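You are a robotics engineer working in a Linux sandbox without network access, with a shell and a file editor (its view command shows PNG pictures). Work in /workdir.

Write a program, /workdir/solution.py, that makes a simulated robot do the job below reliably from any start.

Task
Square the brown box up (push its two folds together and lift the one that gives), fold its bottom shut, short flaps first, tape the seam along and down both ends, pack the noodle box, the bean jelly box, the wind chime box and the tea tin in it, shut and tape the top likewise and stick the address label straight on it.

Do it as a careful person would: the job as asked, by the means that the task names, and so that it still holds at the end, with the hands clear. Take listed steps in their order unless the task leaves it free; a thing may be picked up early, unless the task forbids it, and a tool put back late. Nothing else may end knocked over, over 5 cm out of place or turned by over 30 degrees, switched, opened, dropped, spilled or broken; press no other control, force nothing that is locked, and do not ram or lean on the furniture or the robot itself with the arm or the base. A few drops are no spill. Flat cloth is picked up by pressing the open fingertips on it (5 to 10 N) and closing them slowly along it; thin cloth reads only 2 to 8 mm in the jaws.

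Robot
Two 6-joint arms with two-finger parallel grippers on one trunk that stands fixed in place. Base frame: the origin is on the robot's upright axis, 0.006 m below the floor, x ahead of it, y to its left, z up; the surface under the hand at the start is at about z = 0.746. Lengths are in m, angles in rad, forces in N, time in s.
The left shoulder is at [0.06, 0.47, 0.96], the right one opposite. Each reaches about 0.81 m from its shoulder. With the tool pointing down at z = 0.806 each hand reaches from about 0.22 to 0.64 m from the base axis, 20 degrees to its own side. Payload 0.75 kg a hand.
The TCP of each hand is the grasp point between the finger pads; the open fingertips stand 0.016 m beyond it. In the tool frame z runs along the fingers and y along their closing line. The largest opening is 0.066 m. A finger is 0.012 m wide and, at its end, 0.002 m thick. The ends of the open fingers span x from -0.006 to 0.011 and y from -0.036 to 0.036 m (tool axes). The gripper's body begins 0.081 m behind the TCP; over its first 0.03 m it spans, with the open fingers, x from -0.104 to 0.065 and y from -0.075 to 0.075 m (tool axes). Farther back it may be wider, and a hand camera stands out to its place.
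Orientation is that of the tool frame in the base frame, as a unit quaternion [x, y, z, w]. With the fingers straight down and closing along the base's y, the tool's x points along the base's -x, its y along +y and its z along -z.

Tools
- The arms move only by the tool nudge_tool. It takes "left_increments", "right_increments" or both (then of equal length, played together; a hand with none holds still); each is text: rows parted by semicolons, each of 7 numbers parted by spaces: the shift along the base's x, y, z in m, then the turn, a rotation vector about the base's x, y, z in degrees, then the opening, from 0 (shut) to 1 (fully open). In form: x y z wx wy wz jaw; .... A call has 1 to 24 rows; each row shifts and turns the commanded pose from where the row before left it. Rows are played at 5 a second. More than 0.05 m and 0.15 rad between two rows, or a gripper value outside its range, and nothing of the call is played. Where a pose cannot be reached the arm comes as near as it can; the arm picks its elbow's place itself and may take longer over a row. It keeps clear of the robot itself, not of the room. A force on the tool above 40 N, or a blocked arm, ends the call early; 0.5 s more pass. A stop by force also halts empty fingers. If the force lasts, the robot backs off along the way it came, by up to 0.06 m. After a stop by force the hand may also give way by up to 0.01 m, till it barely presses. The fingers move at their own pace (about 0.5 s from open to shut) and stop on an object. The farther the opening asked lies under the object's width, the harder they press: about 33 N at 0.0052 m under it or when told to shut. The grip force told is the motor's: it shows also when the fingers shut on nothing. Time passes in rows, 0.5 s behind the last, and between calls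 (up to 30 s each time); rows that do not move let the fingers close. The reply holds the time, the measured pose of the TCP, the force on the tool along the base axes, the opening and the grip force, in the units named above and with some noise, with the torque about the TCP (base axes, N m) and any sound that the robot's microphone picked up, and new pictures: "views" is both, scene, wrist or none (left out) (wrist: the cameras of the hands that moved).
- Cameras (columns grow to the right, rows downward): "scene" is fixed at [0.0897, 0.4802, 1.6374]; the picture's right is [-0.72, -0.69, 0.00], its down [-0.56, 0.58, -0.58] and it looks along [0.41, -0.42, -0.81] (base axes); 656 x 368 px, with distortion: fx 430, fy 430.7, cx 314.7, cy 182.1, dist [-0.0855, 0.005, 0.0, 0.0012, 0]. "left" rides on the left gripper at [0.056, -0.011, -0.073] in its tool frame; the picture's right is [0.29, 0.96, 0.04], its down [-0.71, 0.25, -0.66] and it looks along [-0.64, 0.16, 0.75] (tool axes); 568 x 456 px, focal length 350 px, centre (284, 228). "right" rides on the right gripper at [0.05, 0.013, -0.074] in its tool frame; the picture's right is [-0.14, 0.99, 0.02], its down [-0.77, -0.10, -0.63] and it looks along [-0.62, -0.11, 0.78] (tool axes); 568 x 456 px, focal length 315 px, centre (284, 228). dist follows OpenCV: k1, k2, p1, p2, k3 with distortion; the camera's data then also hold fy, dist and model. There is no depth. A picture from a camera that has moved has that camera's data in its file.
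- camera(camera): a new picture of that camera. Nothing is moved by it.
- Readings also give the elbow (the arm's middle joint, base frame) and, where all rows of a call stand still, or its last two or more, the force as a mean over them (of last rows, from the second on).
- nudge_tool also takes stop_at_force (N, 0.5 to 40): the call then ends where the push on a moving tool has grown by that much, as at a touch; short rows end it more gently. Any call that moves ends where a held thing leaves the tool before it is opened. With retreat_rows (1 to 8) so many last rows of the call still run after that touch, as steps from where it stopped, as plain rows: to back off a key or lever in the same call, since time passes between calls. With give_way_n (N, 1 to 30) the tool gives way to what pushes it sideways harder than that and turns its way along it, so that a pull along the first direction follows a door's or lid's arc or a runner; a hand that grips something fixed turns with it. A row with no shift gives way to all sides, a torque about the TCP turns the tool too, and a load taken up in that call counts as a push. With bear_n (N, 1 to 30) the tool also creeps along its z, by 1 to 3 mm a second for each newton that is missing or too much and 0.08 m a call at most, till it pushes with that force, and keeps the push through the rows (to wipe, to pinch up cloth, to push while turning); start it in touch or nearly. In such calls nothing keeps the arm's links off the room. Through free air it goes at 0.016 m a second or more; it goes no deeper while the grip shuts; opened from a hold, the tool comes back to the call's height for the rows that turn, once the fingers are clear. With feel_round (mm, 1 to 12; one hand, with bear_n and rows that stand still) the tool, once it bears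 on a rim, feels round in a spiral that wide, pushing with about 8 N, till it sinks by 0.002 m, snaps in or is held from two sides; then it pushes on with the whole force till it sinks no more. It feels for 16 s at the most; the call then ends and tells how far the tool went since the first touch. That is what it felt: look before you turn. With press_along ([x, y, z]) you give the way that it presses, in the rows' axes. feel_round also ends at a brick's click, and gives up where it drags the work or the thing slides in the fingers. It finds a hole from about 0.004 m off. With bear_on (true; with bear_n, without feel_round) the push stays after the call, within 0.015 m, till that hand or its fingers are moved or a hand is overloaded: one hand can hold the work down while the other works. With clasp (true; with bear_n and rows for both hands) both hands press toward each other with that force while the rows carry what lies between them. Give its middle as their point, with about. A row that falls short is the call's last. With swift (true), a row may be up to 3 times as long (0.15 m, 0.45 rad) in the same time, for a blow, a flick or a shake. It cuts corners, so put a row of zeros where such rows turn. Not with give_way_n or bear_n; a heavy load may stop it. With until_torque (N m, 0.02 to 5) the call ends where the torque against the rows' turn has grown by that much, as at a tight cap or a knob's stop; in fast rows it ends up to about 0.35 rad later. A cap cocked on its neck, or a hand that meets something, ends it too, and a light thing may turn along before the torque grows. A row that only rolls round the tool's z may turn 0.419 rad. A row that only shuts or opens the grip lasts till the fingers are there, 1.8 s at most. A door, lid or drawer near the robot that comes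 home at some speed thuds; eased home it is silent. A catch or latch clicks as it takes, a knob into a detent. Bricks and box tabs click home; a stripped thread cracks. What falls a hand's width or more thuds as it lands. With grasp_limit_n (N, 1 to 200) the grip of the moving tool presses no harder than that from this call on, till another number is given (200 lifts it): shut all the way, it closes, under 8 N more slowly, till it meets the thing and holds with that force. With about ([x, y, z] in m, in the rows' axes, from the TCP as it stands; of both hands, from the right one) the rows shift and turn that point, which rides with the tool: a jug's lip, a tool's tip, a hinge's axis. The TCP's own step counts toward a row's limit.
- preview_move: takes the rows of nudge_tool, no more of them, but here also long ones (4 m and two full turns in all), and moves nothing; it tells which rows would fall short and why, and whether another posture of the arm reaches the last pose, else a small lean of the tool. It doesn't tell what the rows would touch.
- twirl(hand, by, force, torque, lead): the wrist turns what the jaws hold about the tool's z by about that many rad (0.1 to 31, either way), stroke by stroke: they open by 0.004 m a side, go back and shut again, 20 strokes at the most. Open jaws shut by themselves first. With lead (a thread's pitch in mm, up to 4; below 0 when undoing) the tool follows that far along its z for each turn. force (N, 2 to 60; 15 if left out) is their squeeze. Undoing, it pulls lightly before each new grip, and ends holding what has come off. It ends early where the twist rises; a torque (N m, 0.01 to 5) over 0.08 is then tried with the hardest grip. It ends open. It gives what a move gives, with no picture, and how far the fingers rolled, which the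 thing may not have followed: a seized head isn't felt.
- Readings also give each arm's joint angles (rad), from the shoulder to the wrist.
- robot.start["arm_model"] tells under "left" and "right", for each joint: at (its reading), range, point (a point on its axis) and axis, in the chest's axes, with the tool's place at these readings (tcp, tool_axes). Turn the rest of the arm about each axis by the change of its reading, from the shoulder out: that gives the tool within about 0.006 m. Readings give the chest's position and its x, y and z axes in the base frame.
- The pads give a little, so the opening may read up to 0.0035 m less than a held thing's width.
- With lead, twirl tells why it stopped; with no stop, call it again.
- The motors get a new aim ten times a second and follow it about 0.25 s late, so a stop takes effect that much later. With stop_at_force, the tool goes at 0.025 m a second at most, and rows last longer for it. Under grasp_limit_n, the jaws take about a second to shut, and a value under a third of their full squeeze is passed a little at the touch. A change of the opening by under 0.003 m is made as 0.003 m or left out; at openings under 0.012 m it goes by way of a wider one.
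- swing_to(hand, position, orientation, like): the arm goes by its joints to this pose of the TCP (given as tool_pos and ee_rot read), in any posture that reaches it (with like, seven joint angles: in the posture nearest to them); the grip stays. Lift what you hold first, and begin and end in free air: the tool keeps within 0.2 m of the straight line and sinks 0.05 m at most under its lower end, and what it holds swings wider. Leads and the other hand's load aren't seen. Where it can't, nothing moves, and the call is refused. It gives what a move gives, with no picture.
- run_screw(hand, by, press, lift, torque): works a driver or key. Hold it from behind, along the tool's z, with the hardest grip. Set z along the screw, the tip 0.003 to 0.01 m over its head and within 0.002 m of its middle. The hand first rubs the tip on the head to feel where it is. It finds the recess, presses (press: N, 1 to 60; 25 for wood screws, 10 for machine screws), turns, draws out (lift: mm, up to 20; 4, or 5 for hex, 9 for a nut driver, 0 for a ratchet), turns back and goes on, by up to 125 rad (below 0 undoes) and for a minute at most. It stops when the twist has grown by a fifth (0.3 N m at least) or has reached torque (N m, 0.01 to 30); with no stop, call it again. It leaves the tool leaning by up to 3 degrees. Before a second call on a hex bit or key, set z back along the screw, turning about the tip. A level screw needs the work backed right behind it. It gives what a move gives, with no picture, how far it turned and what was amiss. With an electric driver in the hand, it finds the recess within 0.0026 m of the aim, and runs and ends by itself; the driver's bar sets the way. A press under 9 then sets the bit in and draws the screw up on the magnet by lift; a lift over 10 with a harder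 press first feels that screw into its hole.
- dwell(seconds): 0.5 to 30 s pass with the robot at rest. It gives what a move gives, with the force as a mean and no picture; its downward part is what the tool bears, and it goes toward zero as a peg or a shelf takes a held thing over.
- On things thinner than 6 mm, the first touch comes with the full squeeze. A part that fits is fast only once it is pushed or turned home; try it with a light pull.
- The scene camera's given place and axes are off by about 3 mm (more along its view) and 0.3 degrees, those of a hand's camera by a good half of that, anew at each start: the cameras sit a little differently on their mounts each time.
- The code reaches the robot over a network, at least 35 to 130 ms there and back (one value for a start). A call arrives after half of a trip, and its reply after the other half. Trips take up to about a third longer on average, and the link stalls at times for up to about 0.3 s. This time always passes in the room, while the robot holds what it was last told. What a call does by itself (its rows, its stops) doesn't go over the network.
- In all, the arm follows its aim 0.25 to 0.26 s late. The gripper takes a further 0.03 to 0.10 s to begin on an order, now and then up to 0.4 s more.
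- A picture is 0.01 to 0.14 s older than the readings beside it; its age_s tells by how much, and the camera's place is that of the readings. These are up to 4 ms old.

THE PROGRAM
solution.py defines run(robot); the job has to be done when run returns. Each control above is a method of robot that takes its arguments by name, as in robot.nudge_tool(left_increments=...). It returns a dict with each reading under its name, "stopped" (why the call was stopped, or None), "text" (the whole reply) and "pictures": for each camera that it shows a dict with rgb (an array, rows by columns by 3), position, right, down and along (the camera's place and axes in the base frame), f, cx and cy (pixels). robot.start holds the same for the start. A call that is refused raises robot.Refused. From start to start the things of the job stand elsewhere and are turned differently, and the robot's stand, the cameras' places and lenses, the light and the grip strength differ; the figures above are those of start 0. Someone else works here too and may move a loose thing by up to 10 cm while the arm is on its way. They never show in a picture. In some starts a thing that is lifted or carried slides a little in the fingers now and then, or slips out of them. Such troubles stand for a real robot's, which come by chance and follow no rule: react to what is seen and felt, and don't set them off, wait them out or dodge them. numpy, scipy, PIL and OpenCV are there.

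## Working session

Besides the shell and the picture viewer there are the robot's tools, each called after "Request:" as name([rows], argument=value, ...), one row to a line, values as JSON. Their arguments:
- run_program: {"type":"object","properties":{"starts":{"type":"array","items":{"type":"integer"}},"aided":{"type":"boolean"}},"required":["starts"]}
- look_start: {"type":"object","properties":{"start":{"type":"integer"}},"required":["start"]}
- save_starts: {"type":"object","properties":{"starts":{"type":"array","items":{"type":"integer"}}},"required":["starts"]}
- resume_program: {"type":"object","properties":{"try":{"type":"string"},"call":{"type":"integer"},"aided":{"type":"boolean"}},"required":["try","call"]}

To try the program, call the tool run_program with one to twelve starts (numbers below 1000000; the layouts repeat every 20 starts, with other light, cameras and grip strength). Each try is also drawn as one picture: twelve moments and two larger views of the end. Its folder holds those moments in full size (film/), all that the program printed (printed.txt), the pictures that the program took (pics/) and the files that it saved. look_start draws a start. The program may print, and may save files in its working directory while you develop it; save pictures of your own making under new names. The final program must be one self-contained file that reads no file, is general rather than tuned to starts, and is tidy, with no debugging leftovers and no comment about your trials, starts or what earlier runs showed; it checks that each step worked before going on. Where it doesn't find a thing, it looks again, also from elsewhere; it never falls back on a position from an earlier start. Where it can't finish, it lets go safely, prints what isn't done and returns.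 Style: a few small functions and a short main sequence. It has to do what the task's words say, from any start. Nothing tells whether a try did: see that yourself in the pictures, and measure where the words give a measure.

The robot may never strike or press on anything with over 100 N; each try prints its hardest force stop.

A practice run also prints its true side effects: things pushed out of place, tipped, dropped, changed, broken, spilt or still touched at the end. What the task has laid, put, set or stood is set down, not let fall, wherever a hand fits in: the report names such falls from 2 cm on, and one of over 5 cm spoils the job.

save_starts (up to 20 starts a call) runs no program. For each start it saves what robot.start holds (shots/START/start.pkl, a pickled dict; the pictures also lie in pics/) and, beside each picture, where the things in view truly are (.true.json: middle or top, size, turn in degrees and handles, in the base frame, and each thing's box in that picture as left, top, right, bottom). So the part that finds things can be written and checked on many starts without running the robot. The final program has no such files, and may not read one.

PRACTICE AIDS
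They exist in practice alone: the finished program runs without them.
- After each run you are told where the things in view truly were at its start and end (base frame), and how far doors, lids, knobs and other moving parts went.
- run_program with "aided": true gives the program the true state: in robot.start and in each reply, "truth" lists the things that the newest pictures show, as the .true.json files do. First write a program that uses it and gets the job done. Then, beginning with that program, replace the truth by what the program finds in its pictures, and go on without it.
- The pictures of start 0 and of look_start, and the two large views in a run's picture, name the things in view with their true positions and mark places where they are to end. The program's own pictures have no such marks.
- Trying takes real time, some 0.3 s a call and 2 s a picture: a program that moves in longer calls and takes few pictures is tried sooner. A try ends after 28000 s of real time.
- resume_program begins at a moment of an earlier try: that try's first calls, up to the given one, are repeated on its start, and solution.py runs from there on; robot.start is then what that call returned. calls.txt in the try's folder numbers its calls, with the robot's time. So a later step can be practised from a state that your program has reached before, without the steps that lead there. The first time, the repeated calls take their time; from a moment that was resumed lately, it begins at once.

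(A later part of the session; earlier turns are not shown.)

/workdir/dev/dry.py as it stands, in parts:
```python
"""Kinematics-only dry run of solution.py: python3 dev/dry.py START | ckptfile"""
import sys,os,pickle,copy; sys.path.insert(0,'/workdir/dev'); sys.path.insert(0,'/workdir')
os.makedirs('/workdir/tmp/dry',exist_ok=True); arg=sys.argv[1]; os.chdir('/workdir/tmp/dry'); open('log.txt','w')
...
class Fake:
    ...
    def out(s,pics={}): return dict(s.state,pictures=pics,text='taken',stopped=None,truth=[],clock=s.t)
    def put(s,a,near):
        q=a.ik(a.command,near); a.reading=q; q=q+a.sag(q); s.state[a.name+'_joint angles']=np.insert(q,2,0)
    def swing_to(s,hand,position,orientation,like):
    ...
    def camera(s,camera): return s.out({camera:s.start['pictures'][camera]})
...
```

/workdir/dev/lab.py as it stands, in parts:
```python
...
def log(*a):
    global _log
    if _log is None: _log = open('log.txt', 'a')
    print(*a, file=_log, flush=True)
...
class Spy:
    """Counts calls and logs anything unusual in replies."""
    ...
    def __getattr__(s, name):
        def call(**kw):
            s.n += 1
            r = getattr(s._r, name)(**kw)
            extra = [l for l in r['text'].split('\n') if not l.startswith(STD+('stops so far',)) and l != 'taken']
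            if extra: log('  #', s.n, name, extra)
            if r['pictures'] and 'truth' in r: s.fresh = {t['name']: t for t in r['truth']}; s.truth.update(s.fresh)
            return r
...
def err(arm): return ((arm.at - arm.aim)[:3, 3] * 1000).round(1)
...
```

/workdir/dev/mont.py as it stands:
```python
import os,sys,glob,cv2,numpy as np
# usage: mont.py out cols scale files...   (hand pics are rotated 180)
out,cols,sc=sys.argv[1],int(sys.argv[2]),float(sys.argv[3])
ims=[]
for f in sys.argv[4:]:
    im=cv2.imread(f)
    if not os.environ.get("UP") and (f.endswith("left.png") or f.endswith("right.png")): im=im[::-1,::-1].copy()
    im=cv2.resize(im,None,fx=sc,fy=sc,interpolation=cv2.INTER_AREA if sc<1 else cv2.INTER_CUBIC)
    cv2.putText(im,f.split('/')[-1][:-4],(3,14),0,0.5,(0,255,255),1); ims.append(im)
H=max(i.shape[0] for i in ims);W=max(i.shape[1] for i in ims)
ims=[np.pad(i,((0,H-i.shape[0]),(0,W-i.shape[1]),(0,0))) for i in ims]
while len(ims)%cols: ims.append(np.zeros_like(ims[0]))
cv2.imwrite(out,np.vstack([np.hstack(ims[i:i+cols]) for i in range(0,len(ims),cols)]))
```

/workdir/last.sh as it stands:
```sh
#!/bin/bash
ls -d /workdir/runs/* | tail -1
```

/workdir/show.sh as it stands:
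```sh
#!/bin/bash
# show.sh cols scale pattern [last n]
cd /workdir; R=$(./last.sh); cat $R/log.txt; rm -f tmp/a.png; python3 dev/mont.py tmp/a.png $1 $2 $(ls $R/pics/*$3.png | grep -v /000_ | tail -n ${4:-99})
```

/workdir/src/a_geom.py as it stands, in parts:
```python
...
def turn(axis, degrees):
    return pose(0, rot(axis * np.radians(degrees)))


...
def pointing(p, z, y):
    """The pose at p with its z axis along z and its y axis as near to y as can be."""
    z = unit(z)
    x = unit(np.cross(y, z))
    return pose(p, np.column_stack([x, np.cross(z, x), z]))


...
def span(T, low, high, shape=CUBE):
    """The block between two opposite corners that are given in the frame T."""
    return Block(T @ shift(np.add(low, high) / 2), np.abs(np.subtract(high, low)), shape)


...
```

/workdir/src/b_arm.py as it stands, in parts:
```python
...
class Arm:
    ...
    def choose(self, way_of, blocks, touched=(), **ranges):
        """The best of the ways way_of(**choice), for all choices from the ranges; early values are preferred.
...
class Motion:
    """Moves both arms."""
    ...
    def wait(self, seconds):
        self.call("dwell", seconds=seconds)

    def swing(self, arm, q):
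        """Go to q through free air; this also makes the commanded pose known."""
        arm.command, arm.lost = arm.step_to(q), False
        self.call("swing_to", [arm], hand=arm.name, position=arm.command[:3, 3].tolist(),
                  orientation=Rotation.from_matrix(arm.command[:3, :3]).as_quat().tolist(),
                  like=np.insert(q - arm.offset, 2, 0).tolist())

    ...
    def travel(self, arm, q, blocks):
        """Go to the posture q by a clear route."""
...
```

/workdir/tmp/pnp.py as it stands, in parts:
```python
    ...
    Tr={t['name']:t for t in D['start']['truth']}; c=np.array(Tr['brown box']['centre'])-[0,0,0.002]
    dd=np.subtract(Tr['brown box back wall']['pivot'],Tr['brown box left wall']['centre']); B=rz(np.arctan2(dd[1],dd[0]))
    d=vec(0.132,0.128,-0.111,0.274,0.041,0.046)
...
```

```bash
cd /workdir && cat > solution.py <<'EOF'
import sys; sys.path.insert(0,'/workdir/dev')
from lab import *
def gazing(arm,target,side,elevation,distance,roll):
    az=np.degrees(np.arctan2(*(target-arm.shoulder)[1::-1]))+side*arm.sign
    d=vec(cos(elevation)*cos(az),cos(elevation)*sin(az),-sin(elevation))
    eye=arm.camera[:3,3]
    return pointing(target-distance*d,d,np.cross(Z,d))@turn(Z,roll*arm.sign)@inv(pointing(eye,(.005,0,.035)-eye,Y))
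@guard
def run(robot):
    spy=Spy(robot); m=Motion(spy); L,R=m.arms; out=[]
    spy.truth={t['name']:t for t in robot.start.get('truth',[])}
    blocks=[span(BASE,(-1,-1,0),(1,1,.83))]
    def snap(name,tag):
        r=spy.camera(camera=name); out.append(dict(tag=tag,cam=name,pic=r['pictures'][name],states={a.name:(a.reading,a.width) for a in m.arms},truth=r['truth']))
    for a in m.arms: m.swing(a,PARKED)
    for c in('scene','left','right'): snap(c,'park')
    t=spy.truth.get('brown box back wall'); c=vec(*t['centre'])+(0,.08,0) if t else vec(.43,-.04,.75)
    for a in m.arms:
        for p in ((.35,.3),(.58,.3),(.45,.48)) if a is L else ((.33,-.33),(.52,-.42)):
            plan=a.choose(lambda side,el:[gazing(a,vec(*p,.75),side,el,.42,0)],blocks,side=(0,20,-20),el=(70,80,60))
            m.travel(a,plan.q,blocks); m.wait(.5); snap(a.name,'side'); log(a.name,p,plan.cost,plan.choice,a.goal,err(a))
        for s in ((0,68,.36,0),(45,55,.36,-30),(0,45,.36,-90),(0,50,.33,0),(-45,55,.36,30),(0,45,.36,90)):
            plan=a.choose(lambda ds,de:[gazing(a,c,s[0]+ds,s[1]+de,*s[2:])],blocks,ds=(0,15,-15),de=(0,8,-8))
            m.travel(a,plan.q,blocks); m.wait(.5); snap(a.name,'cal'); log(a.name,s,plan.cost,plan.choice,a.goal,err(a))
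        m.travel(a,PARKED,blocks)
    snap('scene','end')
    pickle.dump(dict(start=robot.start,views=out,truth=spy.truth),open('survey.pkl','wb'))
EOF
sed -i 's/a.reading=q; q=q+a.sag(q)/a.reading=q; q=q+a.sag(q)/' dev/dry.py; time python3 dev/dry.py 7 v
```

```text
left (0.35, 0.3) 0.043559300935614144 {'side': 0, 'el': 70} [ 0.472 -0.356  1.905  0.06   1.654 -0.081] [-0.3 -0.8 -5.3]
left (0.58, 0.3) 0.16012364046528374 {'side': 0, 'el': 60} [ 0.276  0.046  1.561  0.069  1.421 -0.077] [ 3.  -0.4 -4.7]
left (0.45, 0.48) 0.03387620866411191 {'side': 0, 'el': 70} [-0.074 -0.18   1.741  0.061  1.641 -0.071] [-3.5  0.7  3.4]
left (0, 68, 0.36, 0) 0.3632104874371372 {'ds': 0, 'de': -8} [ 0.913  0.459  1.141  0.068  1.428 -0.067] [ 0.2 -2.5 -6.5]
left (45, 55, 0.36, -30) 0.09826101523298378 {'ds': 0, 'de': 0} [ 0.722  0.455  1.205  0.116  1.242 -1.525] [ 0.1  0.8 -2.3]
left (0, 45, 0.36, -90) 0.08444373309089645 {'ds': 0, 'de': 0} [ 1.241  0.086  2.089 -1.064  0.687 -0.354] [-1.3  0.2  5.4]
left (0, 50, 0.33, 0) 0.0557095127640728 {'ds': 0, 'de': 0} [ 0.909  0.296  1.581  0.088  0.978 -0.11 ] [ 0.9 -0.1 -6.3]
left (-45, 55, 0.36, 30) 0.03669525668992518 {'ds': 0, 'de': 0} [ 1.158  0.357  1.388 -0.107  1.03   1.468] [-0.2 -1.2 -6.8]
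left (0, 45, 0.36, 90) 0.08480468034343781 {'ds': 0, 'de': 0} [ 0.626  0.075  2.192  1.371  0.648 -0.008] [0.2 1.4 5.2]
right (0.33, -0.33) 0.03985075636207102 {'side': 0, 'el': 70} [ 0.406 -0.458  1.979  0.065  1.69  -0.096] [-3.4 -0.6  2. ]
right (0.52, -0.42) 0.05636842510034758 {'side': 0, 'el': 70} [ 0.066  0.066  1.456  0.067  1.689 -0.066] [ 3.3 -0.1 -4.5]
right (0, 68, 0.36, 0) 0.17939005969176808 {'ds': 0, 'de': -8} [ 0.823  0.234  1.478  0.076  1.324 -0.087] [-1.   0.8 -8.6]
right (45, 55, 0.36, -30) 0.031851459991424615 {'ds': 0, 'de': 0} [ 0.608  0.243  1.523  0.12   1.147 -1.571] [ 0.1 -0.7 -9. ]
right (0, 45, 0.36, -90) 0.08368035773512607 {'ds': 0, 'de': 0} [ 1.231 -0.088  2.299 -1.084  0.732 -0.27 ] [-1.1 -0.2  4.3]
right (0, 50, 0.33, 0) 0.05668731370450014 {'ds': 0, 'de': 0} [ 0.817  0.102  1.848  0.103  0.914 -0.136] [ 0.9  0.2 -5.3]
right (-45, 55, 0.36, 30) 0.03871772534431932 {'ds': 0, 'de': 0} [ 1.106  0.15   1.685 -0.117  0.938  1.508] [ 0.   1.3 -5.9]
right (0, 45, 0.36, 90) 0.08674097673110663 {'ds': 0, 'de': 0} [ 0.457 -0.095  2.406  1.392  0.712 -0.106] [-0.1 -1.3  4.1]
 t=71
real	0m1.084s
user	0m1.155s
sys	0m0.059s
```

Request:
run_program(starts=[101,102,3,5,110,113,116,117,18], aided=true)

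```text
start 101: the program ran to its end; ended at 81 s after 59 calls; force stops 0; side effects: none; picture: runs/054_start101/film.png
truly, at the start (base frame, m): brown box middle [0.498, 0.057, 0.747], turned -86.0 degrees; noodle box middle [0.493, 0.346, 0.76], turned 167.0 degrees; brown box inside top [0.454, 0.054, 0.828], turned -86.0 degrees; bean jelly box middle [0.432, 0.219, 0.759], turned -113.0 degrees; wind chime box middle [0.355, 0.475, 0.771], turned -110.0 degrees; tea tin middle [0.43, -0.266, 0.778], turned -92.0 degrees; address label middle [0.63, 0.298, 0.82], turned -86.0 degrees; brown box back bottom flap middle [0.42, -0.109, 0.756], turned to 0.0 degrees (shut 90.0, open 0.0); brown box front bottom flap middle [0.407, 0.05, 0.747], turned to 0.0 degrees (shut 90.0, open 0.0); brown box left bottom flap middle [0.409, 0.086, 0.753], turned to 0.0 degrees (shut 90.0, open 0.0); brown box back wall middle [0.511, -0.102, 0.756], turned to 178.0 degrees (shut 90.0, open 0.0); brown box right wall middle [0.514, -0.137, 0.749], turned to 2.0 degrees (shut 90.0, open 0.0); brown box left wall middle [0.496, 0.092, 0.753], turned to 2.0 degrees (shut 90.0, open 0.0); brown box back top flap middle [0.602, -0.095, 0.756], turned to 0.0 degrees (shut 90.0, open 0.0); brown box front top flap middle [0.59, 0.064, 0.747], turned to 0.0 degrees (shut 90.0, open 0.0); brown box right top flap middle [0.601, -0.13, 0.749], turned to -0.0 degrees (shut 90.0, open 0.0)
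truly, at the end (base frame, m): noodle box middle [0.493, 0.346, 0.76], turned 167.0 degrees; brown box inside top [0.454, 0.054, 0.828], turned -86.0 degrees; bean jelly box middle [0.432, 0.219, 0.759], turned -113.0 degrees; wind chime box middle [0.355, 0.475, 0.771], turned -110.0 degrees; tea tin middle [0.43, -0.266, 0.778], turned -92.0 degrees; address label middle [0.63, 0.298, 0.82], turned -86.0 degrees; magazine bundle middle [0.526, 0.564, 0.763], turned -86.0 degrees; red tape gun middle [0.56, -0.364, 0.774], turned 47.0 degrees
truly, parts that move: brown box back bottom flap turns from 90 (shut) to 0 (open) degrees: 0 at the start, 0 to 0 on the way, 0 at the end; brown box front bottom flap turns from 90 (shut) to 0 (open) degrees: 0 at the start, 0 to 0 on the way, 0 at the end; brown box left bottom flap turns from 90 (shut) to 0 (open) degrees: 0 at the start, 0 to 0 on the way, 0 at the end; brown box back wall turns from 90 (shut) to 0 (open) degrees: 178 at the start, 178 to 178 on the way, 178 at the end; brown box right wall turns from 90 (shut) to 0 (open) degrees: 2 at the start, 2 to 2 on the way, 2 at the end; brown box left wall turns from 90 (shut) to 0 (open) degrees: 2 at the start, 2 to 2 on the way, 2 at the end; brown box back top flap turns from 90 (shut) to 0 (open) degrees: 0 at the start, 0 to 0 on the way, 0 at the end; brown box front top flap turns from 90 (shut) to 0 (open) degrees: 0 at the start, 0 to 0 on the way, 0 at the end

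start 102: the program ran to its end; ended at 83 s after 59 calls; force stops 0; side effects: none; picture: runs/054_start102/film.png
truly, at the start (base frame, m): brown box middle [0.487, -0.015, 0.735], turned -111.0 degrees; noodle box middle [0.429, 0.162, 0.75], turned -96.0 degrees; brown box inside top [0.446, 0.001, 0.817], turned -111.0 degrees; bean jelly box middle [0.382, 0.293, 0.749], turned 29.0 degrees; wind chime box middle [0.638, 0.335, 0.762], turned 141.0 degrees; tea tin middle [0.292, -0.268, 0.768], turned -104.0 degrees; address label middle [0.606, 0.189, 0.808], turned -100.0 degrees; brown box back bottom flap middle [0.345, -0.132, 0.745], turned to 0.0 degrees (shut 90.0, open 0.0); brown box back wall middle [0.431, -0.164, 0.745], turned to 178.0 degrees (shut 90.0, open 0.0); brown box front bottom flap middle [0.402, 0.017, 0.735], turned to 0.0 degrees (shut 90.0, open 0.0); brown box right wall middle [0.418, -0.198, 0.738], turned to 2.0 degrees (shut 90.0, open 0.0); brown box left bottom flap middle [0.418, 0.049, 0.742], turned to 0.0 degrees (shut 90.0, open 0.0); brown box left wall middle [0.5, 0.018, 0.742], turned to 2.0 degrees (shut 90.0, open 0.0); brown box back top flap middle [0.516, -0.197, 0.745], turned to 0.0 degrees (shut 90.0, open 0.0); brown box right top flap middle [0.5, -0.228, 0.738], turned to -0.0 degrees (shut 90.0, open 0.0); brown box front top flap middle [0.573, -0.047, 0.735], turned to 0.0 degrees (shut 90.0, open 0.0)
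truly, at the end (base frame, m): brown box middle [0.487, -0.015, 0.735], turned -111.0 degrees; noodle box middle [0.429, 0.162, 0.75], turned -96.0 degrees; brown box inside top [0.446, 0.001, 0.817], turned -111.0 degrees; bean jelly box middle [0.382, 0.293, 0.749], turned 29.0 degrees; wind chime box middle [0.638, 0.335, 0.762], turned 141.0 degrees; address label middle [0.606, 0.189, 0.808], turned -100.0 degrees; red tape gun middle [0.506, -0.442, 0.762], turned -29.0 degrees; magazine bundle middle [0.577, 0.485, 0.751], turned -97.0 degrees
truly, parts that move: brown box back bottom flap turns from 90 (shut) to 0 (open) degrees: 0 at the start, 0 to 0 on the way, 0 at the end; brown box back wall turns from 90 (shut) to 0 (open) degrees: 178 at the start, 178 to 178 on the way, 178 at the end; brown box front bottom flap turns from 90 (shut) to 0 (open) degrees: 0 at the start, 0 to 0 on the way, 0 at the end; brown box right wall turns from 90 (shut) to 0 (open) degrees: 2 at the start, 2 to 2 on the way, 2 at the end; brown box left bottom flap turns from 90 (shut) to 0 (open) degrees: 0 at the start, 0 to 0 on the way, 0 at the end; brown box left wall turns from 90 (shut) to 0 (open) degrees: 2 at the start, 2 to 2 on the way, 2 at the end; brown box back top flap turns from 90 (shut) to 0 (open) degrees: 0 at the start, 0 to 0 on the way, 0 at the end; brown box right top flap turns from 90 (shut) to 0 (open) degrees: -0 at the start, -0 to -0 on the way, -0 at the end

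start 3: the program ran to its end; ended at 82 s after 59 calls; force stops 0; side effects: none; picture: runs/054_start3/film.png
truly, at the start (base frame, m): brown box middle [0.461, -0.035, 0.74], turned -94.0 degrees; noodle box middle [0.464, 0.127, 0.755], turned -101.0 degrees; brown box inside top [0.417, -0.031, 0.822], turned -94.0 degrees; bean jelly box middle [0.457, 0.249, 0.754], turned 164.0 degrees; wind chime box middle [0.372, -0.341, 0.767], turned -85.0 degrees; tea tin middle [0.586, 0.295, 0.772], turned -112.0 degrees; address label middle [0.639, 0.154, 0.814], turned -107.0 degrees; brown box back bottom flap middle [0.358, -0.187, 0.75], turned to 0.0 degrees (shut 90.0, open 0.0); brown box right bottom flap middle [0.359, -0.222, 0.743], turned to -0.0 degrees (shut 90.0, open 0.0); brown box front bottom flap middle [0.37, -0.028, 0.74], turned to 0.0 degrees (shut 90.0, open 0.0); brown box back wall middle [0.449, -0.194, 0.75], turned to 178.0 degrees (shut 90.0, open 0.0); brown box left bottom flap middle [0.377, 0.007, 0.747], turned to 0.0 degrees (shut 90.0, open 0.0); brown box left wall middle [0.464, 0.0, 0.747], turned to 2.0 degrees (shut 90.0, open 0.0); brown box back top flap middle [0.54, -0.201, 0.75], turned to 0.0 degrees (shut 90.0, open 0.0); brown box front top flap middle [0.553, -0.042, 0.74], turned to 0.0 degrees (shut 90.0, open 0.0); brown box left top flap middle [0.551, -0.006, 0.747], turned to 0.0 degrees (shut 90.0, open 0.0)
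truly, at the end (base frame, m): brown box middle [0.461, -0.035, 0.74], turned -94.0 degrees; noodle box middle [0.464, 0.127, 0.755], turned -101.0 degrees; brown box inside top [0.417, -0.031, 0.822], turned -94.0 degrees; bean jelly box middle [0.457, 0.249, 0.754], turned 164.0 degrees; wind chime box middle [0.372, -0.341, 0.767], turned -85.0 degrees; tea tin middle [0.586, 0.295, 0.772], turned -112.0 degrees; address label middle [0.639, 0.154, 0.814], turned -107.0 degrees
truly, parts that move: brown box back bottom flap turns from 90 (shut) to 0 (open) degrees: 0 at the start, 0 to 0 on the way, 0 at the end; brown box right bottom flap turns from 90 (shut) to 0 (open) degrees: -0 at the start, -0 to -0 on the way, -0 at the end; brown box front bottom flap turns from 90 (shut) to 0 (open) degrees: 0 at the start, 0 to 0 on the way, 0 at the end; brown box back wall turns from 90 (shut) to 0 (open) degrees: 178 at the start, 178 to 178 on the way, 178 at the end; brown box left bottom flap turns from 90 (shut) to 0 (open) degrees: 0 at the start, 0 to 0 on the way, 0 at the end; brown box left wall turns from 90 (shut) to 0 (open) degrees: 2 at the start, 2 to 2 on the way, 2 at the end; brown box back top flap turns from 90 (shut) to 0 (open) degrees: 0 at the start, 0 to 0 on the way, 0 at the end; brown box front top flap turns from 90 (shut) to 0 (open) degrees: 0 at the start, 0 to 0 on the way, 0 at the end

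start 5: the program ran to its end; ended at 84 s after 59 calls; force stops 0; side effects: none; picture: runs/054_start5/film.png
truly, at the start (base frame, m): brown box middle [0.371, -0.024, 0.744], turned -70.0 degrees; noodle box middle [0.457, 0.28, 0.758], turned 175.0 degrees; brown box inside top [0.329, -0.039, 0.826], turned -70.0 degrees; bean jelly box middle [0.356, 0.148, 0.757], turned -86.0 degrees; tea tin middle [0.279, -0.338, 0.776], turned -95.0 degrees; address label middle [0.564, 0.249, 0.818], turned -120.0 degrees; label feeder middle [0.586, 0.236, 0.78], turned -120.0 degrees; brown box back bottom flap middle [0.34, -0.205, 0.754], turned to 0.0 degrees (shut 90.0, open 0.0); brown box back wall middle [0.426, -0.174, 0.754], turned to 178.0 degrees (shut 90.0, open 0.0); brown box front bottom flap middle [0.285, -0.055, 0.744], turned to 0.0 degrees (shut 90.0, open 0.0); magazine bundle middle [0.512, 0.474, 0.759], turned -85.0 degrees; brown box left bottom flap middle [0.277, -0.021, 0.751], turned to 0.0 degrees (shut 90.0, open 0.0); brown box left wall middle [0.359, 0.009, 0.751], turned to 2.0 degrees (shut 90.0, open 0.0); brown box back top flap middle [0.512, -0.143, 0.754], turned to 0.0 degrees (shut 90.0, open 0.0); brown box front top flap middle [0.457, 0.007, 0.744], turned to 0.0 degrees (shut 90.0, open 0.0); brown box left top flap middle [0.441, 0.039, 0.751], turned to 0.0 degrees (shut 90.0, open 0.0)
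truly, at the end (base frame, m): brown box middle [0.371, -0.024, 0.744], turned -70.0 degrees; noodle box middle [0.457, 0.28, 0.758], turned 175.0 degrees; brown box inside top [0.329, -0.039, 0.826], turned -70.0 degrees; bean jelly box middle [0.356, 0.148, 0.757], turned -86.0 degrees; wind chime box middle [0.318, 0.316, 0.768], turned -117.0 degrees; tea tin middle [0.279, -0.338, 0.776], turned -95.0 degrees; address label middle [0.564, 0.249, 0.818], turned -120.0 degrees; magazine bundle middle [0.512, 0.474, 0.759], turned -85.0 degrees; red tape gun middle [0.5, -0.366, 0.771], turned 49.0 degrees; brown box right bottom flap middle [0.356, -0.237, 0.747], turned to -0.0 degrees (shut 90.0, open 0.0); recycling crate middle [0.552, -0.658, 0.775], turned -93.0 degrees
truly, parts that move: brown box back bottom flap turns from 90 (shut) to 0 (open) degrees: 0 at the start, 0 to 0 on the way, 0 at the end; brown box back wall turns from 90 (shut) to 0 (open) degrees: 178 at the start, 178 to 178 on the way, 178 at the end; brown box front bottom flap turns from 90 (shut) to 0 (open) degrees: 0 at the start, 0 to 0 on the way, 0 at the end; brown box left bottom flap turns from 90 (shut) to 0 (open) degrees: 0 at the start, 0 to 0 on the way, 0 at the end; brown box left wall turns from 90 (shut) to 0 (open) degrees: 2 at the start, 2 to 2 on the way, 2 at the end; brown box back top flap turns from 90 (shut) to 0 (open) degrees: 0 at the start, 0 to 0 on the way, 0 at the end; brown box front top flap turns from 90 (shut) to 0 (open) degrees: 0 at the start, 0 to 0 on the way, 0 at the end; brown box left top flap turns from 90 (shut) to 0 (open) degrees: 0 at the start, 0 to 0 on the way, 0 at the end

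start 110: the program ran to its end; ended at 82 s after 59 calls; force stops 0; side effects: none; picture: runs/054_start110/film.png
truly, at the start (base frame, m): brown box middle [0.423, -0.005, 0.751], turned -84.0 degrees; noodle box middle [0.492, 0.222, 0.766], turned -108.0 degrees; brown box inside top [0.379, -0.01, 0.833], turned -84.0 degrees; bean jelly box middle [0.552, 0.315, 0.765], turned 160.0 degrees; wind chime box middle [0.426, 0.322, 0.777], turned 64.0 degrees; tea tin middle [0.332, -0.329, 0.785], turned -91.0 degrees; address label middle [0.654, 0.238, 0.825], turned -100.0 degrees; brown box front bottom flap middle [0.332, -0.014, 0.751], turned to 0.0 degrees (shut 90.0, open 0.0); brown box left bottom flap middle [0.332, 0.021, 0.758], turned to 0.0 degrees (shut 90.0, open 0.0); brown box back bottom flap middle [0.348, -0.174, 0.761], turned to 0.0 degrees (shut 90.0, open 0.0); brown box left wall middle [0.419, 0.03, 0.758], turned to 2.0 degrees (shut 90.0, open 0.0); brown box back wall middle [0.439, -0.164, 0.761], turned to 178.0 degrees (shut 90.0, open 0.0); brown box right bottom flap middle [0.356, -0.208, 0.754], turned to -0.0 degrees (shut 90.0, open 0.0); brown box front top flap middle [0.514, 0.004, 0.751], turned to 0.0 degrees (shut 90.0, open 0.0); brown box left top flap middle [0.506, 0.038, 0.758], turned to 0.0 degrees (shut 90.0, open 0.0); brown box back top flap middle [0.53, -0.155, 0.761], turned to 0.0 degrees (shut 90.0, open 0.0)
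truly, at the end (base frame, m): noodle box middle [0.492, 0.222, 0.766], turned -108.0 degrees; brown box inside top [0.379, -0.01, 0.833], turned -84.0 degrees; bean jelly box middle [0.552, 0.315, 0.765], turned 160.0 degrees; wind chime box middle [0.426, 0.322, 0.777], turned 64.0 degrees; tea tin middle [0.332, -0.329, 0.785], turned -91.0 degrees; address label middle [0.654, 0.238, 0.825], turned -100.0 degrees; red tape gun middle [0.447, -0.401, 0.779], turned 8.0 degrees; magazine bundle middle [0.594, 0.502, 0.768], turned -95.0 degrees
truly, parts that move: brown box front bottom flap turns from 90 (shut) to 0 (open) degrees: 0 at the start, 0 to 0 on the way, 0 at the end; brown box left bottom flap turns from 90 (shut) to 0 (open) degrees: 0 at the start, 0 to 0 on the way, 0 at the end; brown box back bottom flap turns from 90 (shut) to 0 (open) degrees: 0 at the start, 0 to 0 on the way, 0 at the end; brown box left wall turns from 90 (shut) to 0 (open) degrees: 2 at the start, 2 to 2 on the way, 2 at the end; brown box back wall turns from 90 (shut) to 0 (open) degrees: 178 at the start, 178 to 178 on the way, 178 at the end; brown box right bottom flap turns from 90 (shut) to 0 (open) degrees: -0 at the start, -0 to -0 on the way, -0 at the end; brown box front top flap turns from 90 (shut) to 0 (open) degrees: 0 at the start, 0 to 0 on the way, 0 at the end; brown box left top flap turns from 90 (shut) to 0 (open) degrees: 0 at the start, 0 to 0 on the way, 0 at the end

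start 113: the program ran to its end; ended at 81 s after 59 calls; force stops 0; side effects: none; picture: runs/054_start113/film.png
truly, at the start (base frame, m): brown box middle [0.468, 0.025, 0.744], turned -97.0 degrees; noodle box middle [0.418, 0.201, 0.758], turned -89.0 degrees; brown box inside top [0.424, 0.031, 0.825], turned -97.0 degrees; bean jelly box middle [0.373, 0.325, 0.757], turned 100.0 degrees; wind chime box middle [0.406, 0.411, 0.769], turned -87.0 degrees; tea tin middle [0.316, -0.291, 0.778], turned -101.0 degrees; address label middle [0.596, 0.258, 0.817], turned -75.0 degrees; brown box back bottom flap middle [0.357, -0.122, 0.753], turned to 0.0 degrees (shut 90.0, open 0.0); brown box back wall middle [0.447, -0.134, 0.753], turned to 178.0 degrees (shut 90.0, open 0.0); brown box right wall middle [0.443, -0.169, 0.747], turned to 2.0 degrees (shut 90.0, open 0.0); brown box front bottom flap middle [0.377, 0.037, 0.744], turned to 0.0 degrees (shut 90.0, open 0.0); brown box left bottom flap middle [0.386, 0.071, 0.75], turned to 0.0 degrees (shut 90.0, open 0.0); brown box left wall middle [0.473, 0.06, 0.75], turned to 2.0 degrees (shut 90.0, open 0.0); brown box back top flap middle [0.538, -0.145, 0.753], turned to 0.0 degrees (shut 90.0, open 0.0); brown box right top flap middle [0.53, -0.18, 0.747], turned to -0.0 degrees (shut 90.0, open 0.0); brown box front top flap middle [0.559, 0.013, 0.744], turned to 0.0 degrees (shut 90.0, open 0.0)
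truly, at the end (base frame, m): noodle box middle [0.418, 0.201, 0.758], turned -89.0 degrees; brown box inside top [0.424, 0.031, 0.825], turned -97.0 degrees; bean jelly box middle [0.373, 0.325, 0.757], turned 100.0 degrees; wind chime box middle [0.406, 0.411, 0.769], turned -87.0 degrees; tea tin middle [0.316, -0.291, 0.778], turned -101.0 degrees; address label middle [0.596, 0.258, 0.817], turned -75.0 degrees; magazine bundle middle [0.51, 0.549, 0.758], turned -90.0 degrees; red tape gun middle [0.5, -0.375, 0.771], turned -21.0 degrees
truly, parts that move: brown box back bottom flap turns from 90 (shut) to 0 (open) degrees: 0 at the start, 0 to 0 on the way, 0 at the end; brown box back wall turns from 90 (shut) to 0 (open) degrees: 178 at the start, 178 to 178 on the way, 178 at the end; brown box right wall turns from 90 (shut) to 0 (open) degrees: 2 at the start, 2 to 2 on the way, 2 at the end; brown box front bottom flap turns from 90 (shut) to 0 (open) degrees: 0 at the start, 0 to 0 on the way, 0 at the end; brown box left bottom flap turns from 90 (shut) to 0 (open) degrees: 0 at the start, 0 to 0 on the way, 0 at the end; brown box left wall turns from 90 (shut) to 0 (open) degrees: 2 at the start, 2 to 2 on the way, 2 at the end; brown box back top flap turns from 90 (shut) to 0 (open) degrees: 0 at the start, 0 to 0 on the way, 0 at the end; brown box right top flap turns from 90 (shut) to 0 (open) degrees: -0 at the start, -0 to -0 on the way, -0 at the end

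start 116: the program ran to its end; ended at 14 s after 14 calls; force stops 0; side effects: none; picture: runs/054_start116/film.png
truly, at the start (base frame, m): brown box middle [0.486, -0.022, 0.739], turned -100.0 degrees; noodle box middle [0.514, 0.217, 0.754], turned -97.0 degrees; brown box inside top [0.442, -0.014, 0.821], turned -100.0 degrees; bean jelly box middle [0.412, 0.313, 0.753], turned 148.0 degrees; wind chime box middle [0.56, 0.319, 0.766], turned 140.0 degrees; tea tin middle [0.379, -0.332, 0.772], turned -89.0 degrees; address label middle [0.709, 0.203, 0.813], turned -74.0 degrees; brown box back bottom flap middle [0.367, -0.163, 0.749], turned to 0.0 degrees (shut 90.0, open 0.0); brown box front bottom flap middle [0.396, -0.005, 0.739], turned to 0.0 degrees (shut 90.0, open 0.0); brown box left bottom flap middle [0.406, 0.028, 0.746], turned to 0.0 degrees (shut 90.0, open 0.0); brown box back wall middle [0.457, -0.179, 0.749], turned to 178.0 degrees (shut 90.0, open 0.0); brown box left wall middle [0.492, 0.013, 0.746], turned to 2.0 degrees (shut 90.0, open 0.0); brown box back top flap middle [0.547, -0.196, 0.749], turned to 0.0 degrees (shut 90.0, open 0.0); brown box front top flap middle [0.576, -0.039, 0.739], turned to 0.0 degrees (shut 90.0, open 0.0); brown box left top flap middle [0.578, -0.003, 0.746], turned to 0.0 degrees (shut 90.0, open 0.0)
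truly, at the end (base frame, m): noodle box middle [0.514, 0.217, 0.754], turned -97.0 degrees; brown box inside top [0.442, -0.014, 0.821], turned -100.0 degrees; bean jelly box middle [0.412, 0.313, 0.753], turned 148.0 degrees; wind chime box middle [0.56, 0.319, 0.766], turned 140.0 degrees; tea tin middle [0.379, -0.332, 0.772], turned -89.0 degrees; address label middle [0.709, 0.203, 0.813], turned -74.0 degrees; magazine bundle middle [0.603, 0.488, 0.755], turned -112.0 degrees
truly, parts that move: brown box back bottom flap turns from 90 (shut) to 0 (open) degrees: 0 at the start, 0 to 0 on the way, 0 at the end; brown box front bottom flap turns from 90 (shut) to 0 (open) degrees: 0 at the start, 0 to 0 on the way, 0 at the end; brown box left bottom flap turns from 90 (shut) to 0 (open) degrees: 0 at the start, 0 to 0 on the way, 0 at the end; brown box back wall turns from 90 (shut) to 0 (open) degrees: 178 at the start, 178 to 178 on the way, 178 at the end; brown box left wall turns from 90 (shut) to 0 (open) degrees: 2 at the start, 2 to 2 on the way, 2 at the end; brown box back top flap turns from 90 (shut) to 0 (open) degrees: 0 at the start, 0 to 0 on the way, 0 at the end; brown box front top flap turns from 90 (shut) to 0 (open) degrees: 0 at the start, 0 to 0 on the way, 0 at the end; brown box left top flap turns from 90 (shut) to 0 (open) degrees: 0 at the start, 0 to 0 on the way, 0 at the end

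start 117: the program ran to its end; ended at 83 s after 59 calls; force stops 0; side effects: none; picture: runs/054_start117/film.png
truly, at the start (base frame, m): brown box middle [0.391, 0.125, 0.749], turned -82.0 degrees; noodle box middle [0.587, 0.335, 0.764], turned -83.0 degrees; brown box inside top [0.346, 0.119, 0.831], turned -82.0 degrees; bean jelly box middle [0.644, 0.081, 0.763], turned 93.0 degrees; wind chime box middle [0.384, 0.363, 0.775], turned -61.0 degrees; tea tin middle [0.397, -0.217, 0.781], turned 1.0 degrees; address label middle [0.623, 0.207, 0.823], turned -97.0 degrees; brown box back bottom flap middle [0.322, -0.046, 0.759], turned to 0.0 degrees (shut 90.0, open 0.0); brown box back wall middle [0.412, -0.034, 0.759], turned to 178.0 degrees (shut 90.0, open 0.0); brown box right bottom flap middle [0.331, -0.08, 0.752], turned to -0.0 degrees (shut 90.0, open 0.0); brown box right wall middle [0.417, -0.069, 0.752], turned to 2.0 degrees (shut 90.0, open 0.0); brown box back top flap middle [0.503, -0.021, 0.759], turned to 0.0 degrees (shut 90.0, open 0.0); brown box right top flap middle [0.504, -0.057, 0.752], turned to -0.0 degrees (shut 90.0, open 0.0); brown box front bottom flap middle [0.3, 0.112, 0.749], turned to 0.0 degrees (shut 90.0, open 0.0); brown box left bottom flap middle [0.299, 0.148, 0.756], turned to 0.0 degrees (shut 90.0, open 0.0); brown box left wall middle [0.386, 0.159, 0.756], turned to 2.0 degrees (shut 90.0, open 0.0)
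truly, at the end (base frame, m): brown box middle [0.391, 0.125, 0.749], turned -82.0 degrees; noodle box middle [0.587, 0.335, 0.764], turned -83.0 degrees; brown box inside top [0.346, 0.119, 0.831], turned -82.0 degrees; bean jelly box middle [0.644, 0.081, 0.763], turned 93.0 degrees; wind chime box middle [0.384, 0.363, 0.775], turned -61.0 degrees; tea tin middle [0.397, -0.217, 0.781], turned 1.0 degrees; address label middle [0.623, 0.207, 0.823], turned -97.0 degrees; red tape gun middle [0.541, -0.457, 0.777], turned 28.0 degrees; magazine bundle middle [0.609, 0.471, 0.764], turned -89.0 degrees
truly, parts that move: brown box back bottom flap turns from 90 (shut) to 0 (open) degrees: 0 at the start, 0 to 0 on the way, 0 at the end; brown box back wall turns from 90 (shut) to 0 (open) degrees: 178 at the start, 178 to 178 on the way, 178 at the end; brown box right bottom flap turns from 90 (shut) to 0 (open) degrees: -0 at the start, -0 to -0 on the way, -0 at the end; brown box right wall turns from 90 (shut) to 0 (open) degrees: 2 at the start, 2 to 2 on the way, 2 at the end; brown box back top flap turns from 90 (shut) to 0 (open) degrees: 0 at the start, 0 to 0 on the way, 0 at the end; brown box right top flap turns from 90 (shut) to 0 (open) degrees: -0 at the start, -0 to -0 on the way, -0 at the end; brown box front bottom flap turns from 90 (shut) to 0 (open) degrees: 0 at the start, 0 to 0 on the way, 0 at the end; brown box left bottom flap turns from 90 (shut) to 0 (open) degrees: 0 at the start, 0 to 0 on the way, 0 at the end

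start 18: the program ran to its end; ended at 85 s after 59 calls; force stops 0; side effects: none; picture: runs/054_start18/film.png
truly, at the start (base frame, m): noodle box middle [0.456, 0.201, 0.751], turned -101.0 degrees; brown box inside top [0.448, 0.04, 0.817], turned -91.0 degrees; bean jelly box middle [0.432, 0.292, 0.75], turned -82.0 degrees; wind chime box middle [0.36, -0.302, 0.763], turned 153.0 degrees; tea tin middle [0.498, 0.396, 0.769], turned -79.0 degrees; address label middle [0.646, 0.267, 0.809], turned -91.0 degrees; brown box back bottom flap middle [0.398, -0.119, 0.745], turned to 0.0 degrees (shut 90.0, open 0.0); brown box front bottom flap middle [0.401, 0.041, 0.736], turned to 0.0 degrees (shut 90.0, open 0.0); brown box left bottom flap middle [0.405, 0.076, 0.742], turned to 0.0 degrees (shut 90.0, open 0.0); brown box back wall middle [0.49, -0.121, 0.745], turned to 178.0 degrees (shut 90.0, open 0.0); brown box left wall middle [0.493, 0.074, 0.742], turned to 2.0 degrees (shut 90.0, open 0.0); brown box back top flap middle [0.581, -0.122, 0.745], turned to 0.0 degrees (shut 90.0, open 0.0); brown box front top flap middle [0.584, 0.038, 0.736], turned to 0.0 degrees (shut 90.0, open 0.0); brown box left top flap middle [0.58, 0.073, 0.742], turned to 0.0 degrees (shut 90.0, open 0.0)
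truly, at the end (base frame, m): noodle box middle [0.456, 0.201, 0.751], turned -101.0 degrees; brown box inside top [0.448, 0.04, 0.817], turned -91.0 degrees; bean jelly box middle [0.432, 0.292, 0.75], turned -82.0 degrees; wind chime box middle [0.36, -0.302, 0.763], turned 153.0 degrees; tea tin middle [0.498, 0.396, 0.769], turned -79.0 degrees; address label middle [0.646, 0.267, 0.809], turned -91.0 degrees; red tape gun middle [0.53, -0.387, 0.763], turned 25.0 degrees
truly, parts that move: brown box back bottom flap turns from 90 (shut) to 0 (open) degrees: 0 at the start, 0 to 0 on the way, 0 at the end; brown box front bottom flap turns from 90 (shut) to 0 (open) degrees: 0 at the start, 0 to 0 on the way, 0 at the end; brown box left bottom flap turns from 90 (shut) to 0 (open) degrees: 0 at the start, 0 to 0 on the way, 0 at the end; brown box back wall turns from 90 (shut) to 0 (open) degrees: 178 at the start, 178 to 178 on the way, 178 at the end; brown box left wall turns from 90 (shut) to 0 (open) degrees: 2 at the start, 2 to 2 on the way, 2 at the end; brown box back top flap turns from 90 (shut) to 0 (open) degrees: 0 at the start, 0 to 0 on the way, 0 at the end; brown box front top flap turns from 90 (shut) to 0 (open) degrees: 0 at the start, 0 to 0 on the way, 0 at the end; brown box left top flap turns from 90 (shut) to 0 (open) degrees: 0 at the start, 0 to 0 on the way, 0 at the end
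```

```bash
cd /workdir; grep -h '#' runs/05[4-9]*/log.txt runs/06*/log.txt; ./show.sh 5 0.55 "" | cut -c1-150 | tail -8
```

```text
right (0.33, -0.33) 0.0372986930014241 {'side': 0, 'el': 70} [ 0.358 -0.481  2.007  0.107  1.655 -0.156] [ 1.6  1.2 -2.9]
right (0.52, -0.42) 0.0551086297212582 {'side': 0, 'el': 70} [ 0.039  0.04   1.498  0.109  1.637 -0.106] [ 0.3 -0.8 -5.2]
right (0, 68, 0.36, 0) 0.056502376463936486 {'ds': 0, 'de': 0} [ 0.74   0.274  1.366  0.111  1.5   -0.11 ] [-0.3 -1.1 -2.6]
right (45, 55, 0.36, -30) 0.04050084556659684 {'ds': 0, 'de': 0} [ 0.498  0.141  1.658  0.175  1.163 -1.661] [ 0.9  1.1 -3.7]
right (0, 45, 0.36, -90) 0.085775305445577 {'ds': 0, 'de': 0} [ 1.189 -0.228  2.402 -0.972  0.738 -0.377] [ 0.7  1.5 -1.1]
right (0, 50, 0.33, 0) 0.0559821884249583 {'ds': 0, 'de': 0} [ 0.718 -0.043  2.036  0.182  0.844 -0.242] [-0.5 -0.6 -4.8]
right (-45, 55, 0.36, 30) 0.04583864413976032 {'ds': 0, 'de': 0} [ 1.093 -0.001  1.89  -0.199  0.852  1.595] [ 0.3  0.9 -3.6]
right (0, 45, 0.36, 90) 0.09328321598510164 {'ds': 0, 'de': 0} [ 0.341 -0.24   2.57   1.453  0.714 -0.212] [-0.  -0.1 -2.1]grep: runs/06*/log.txt: No such file or directory
```

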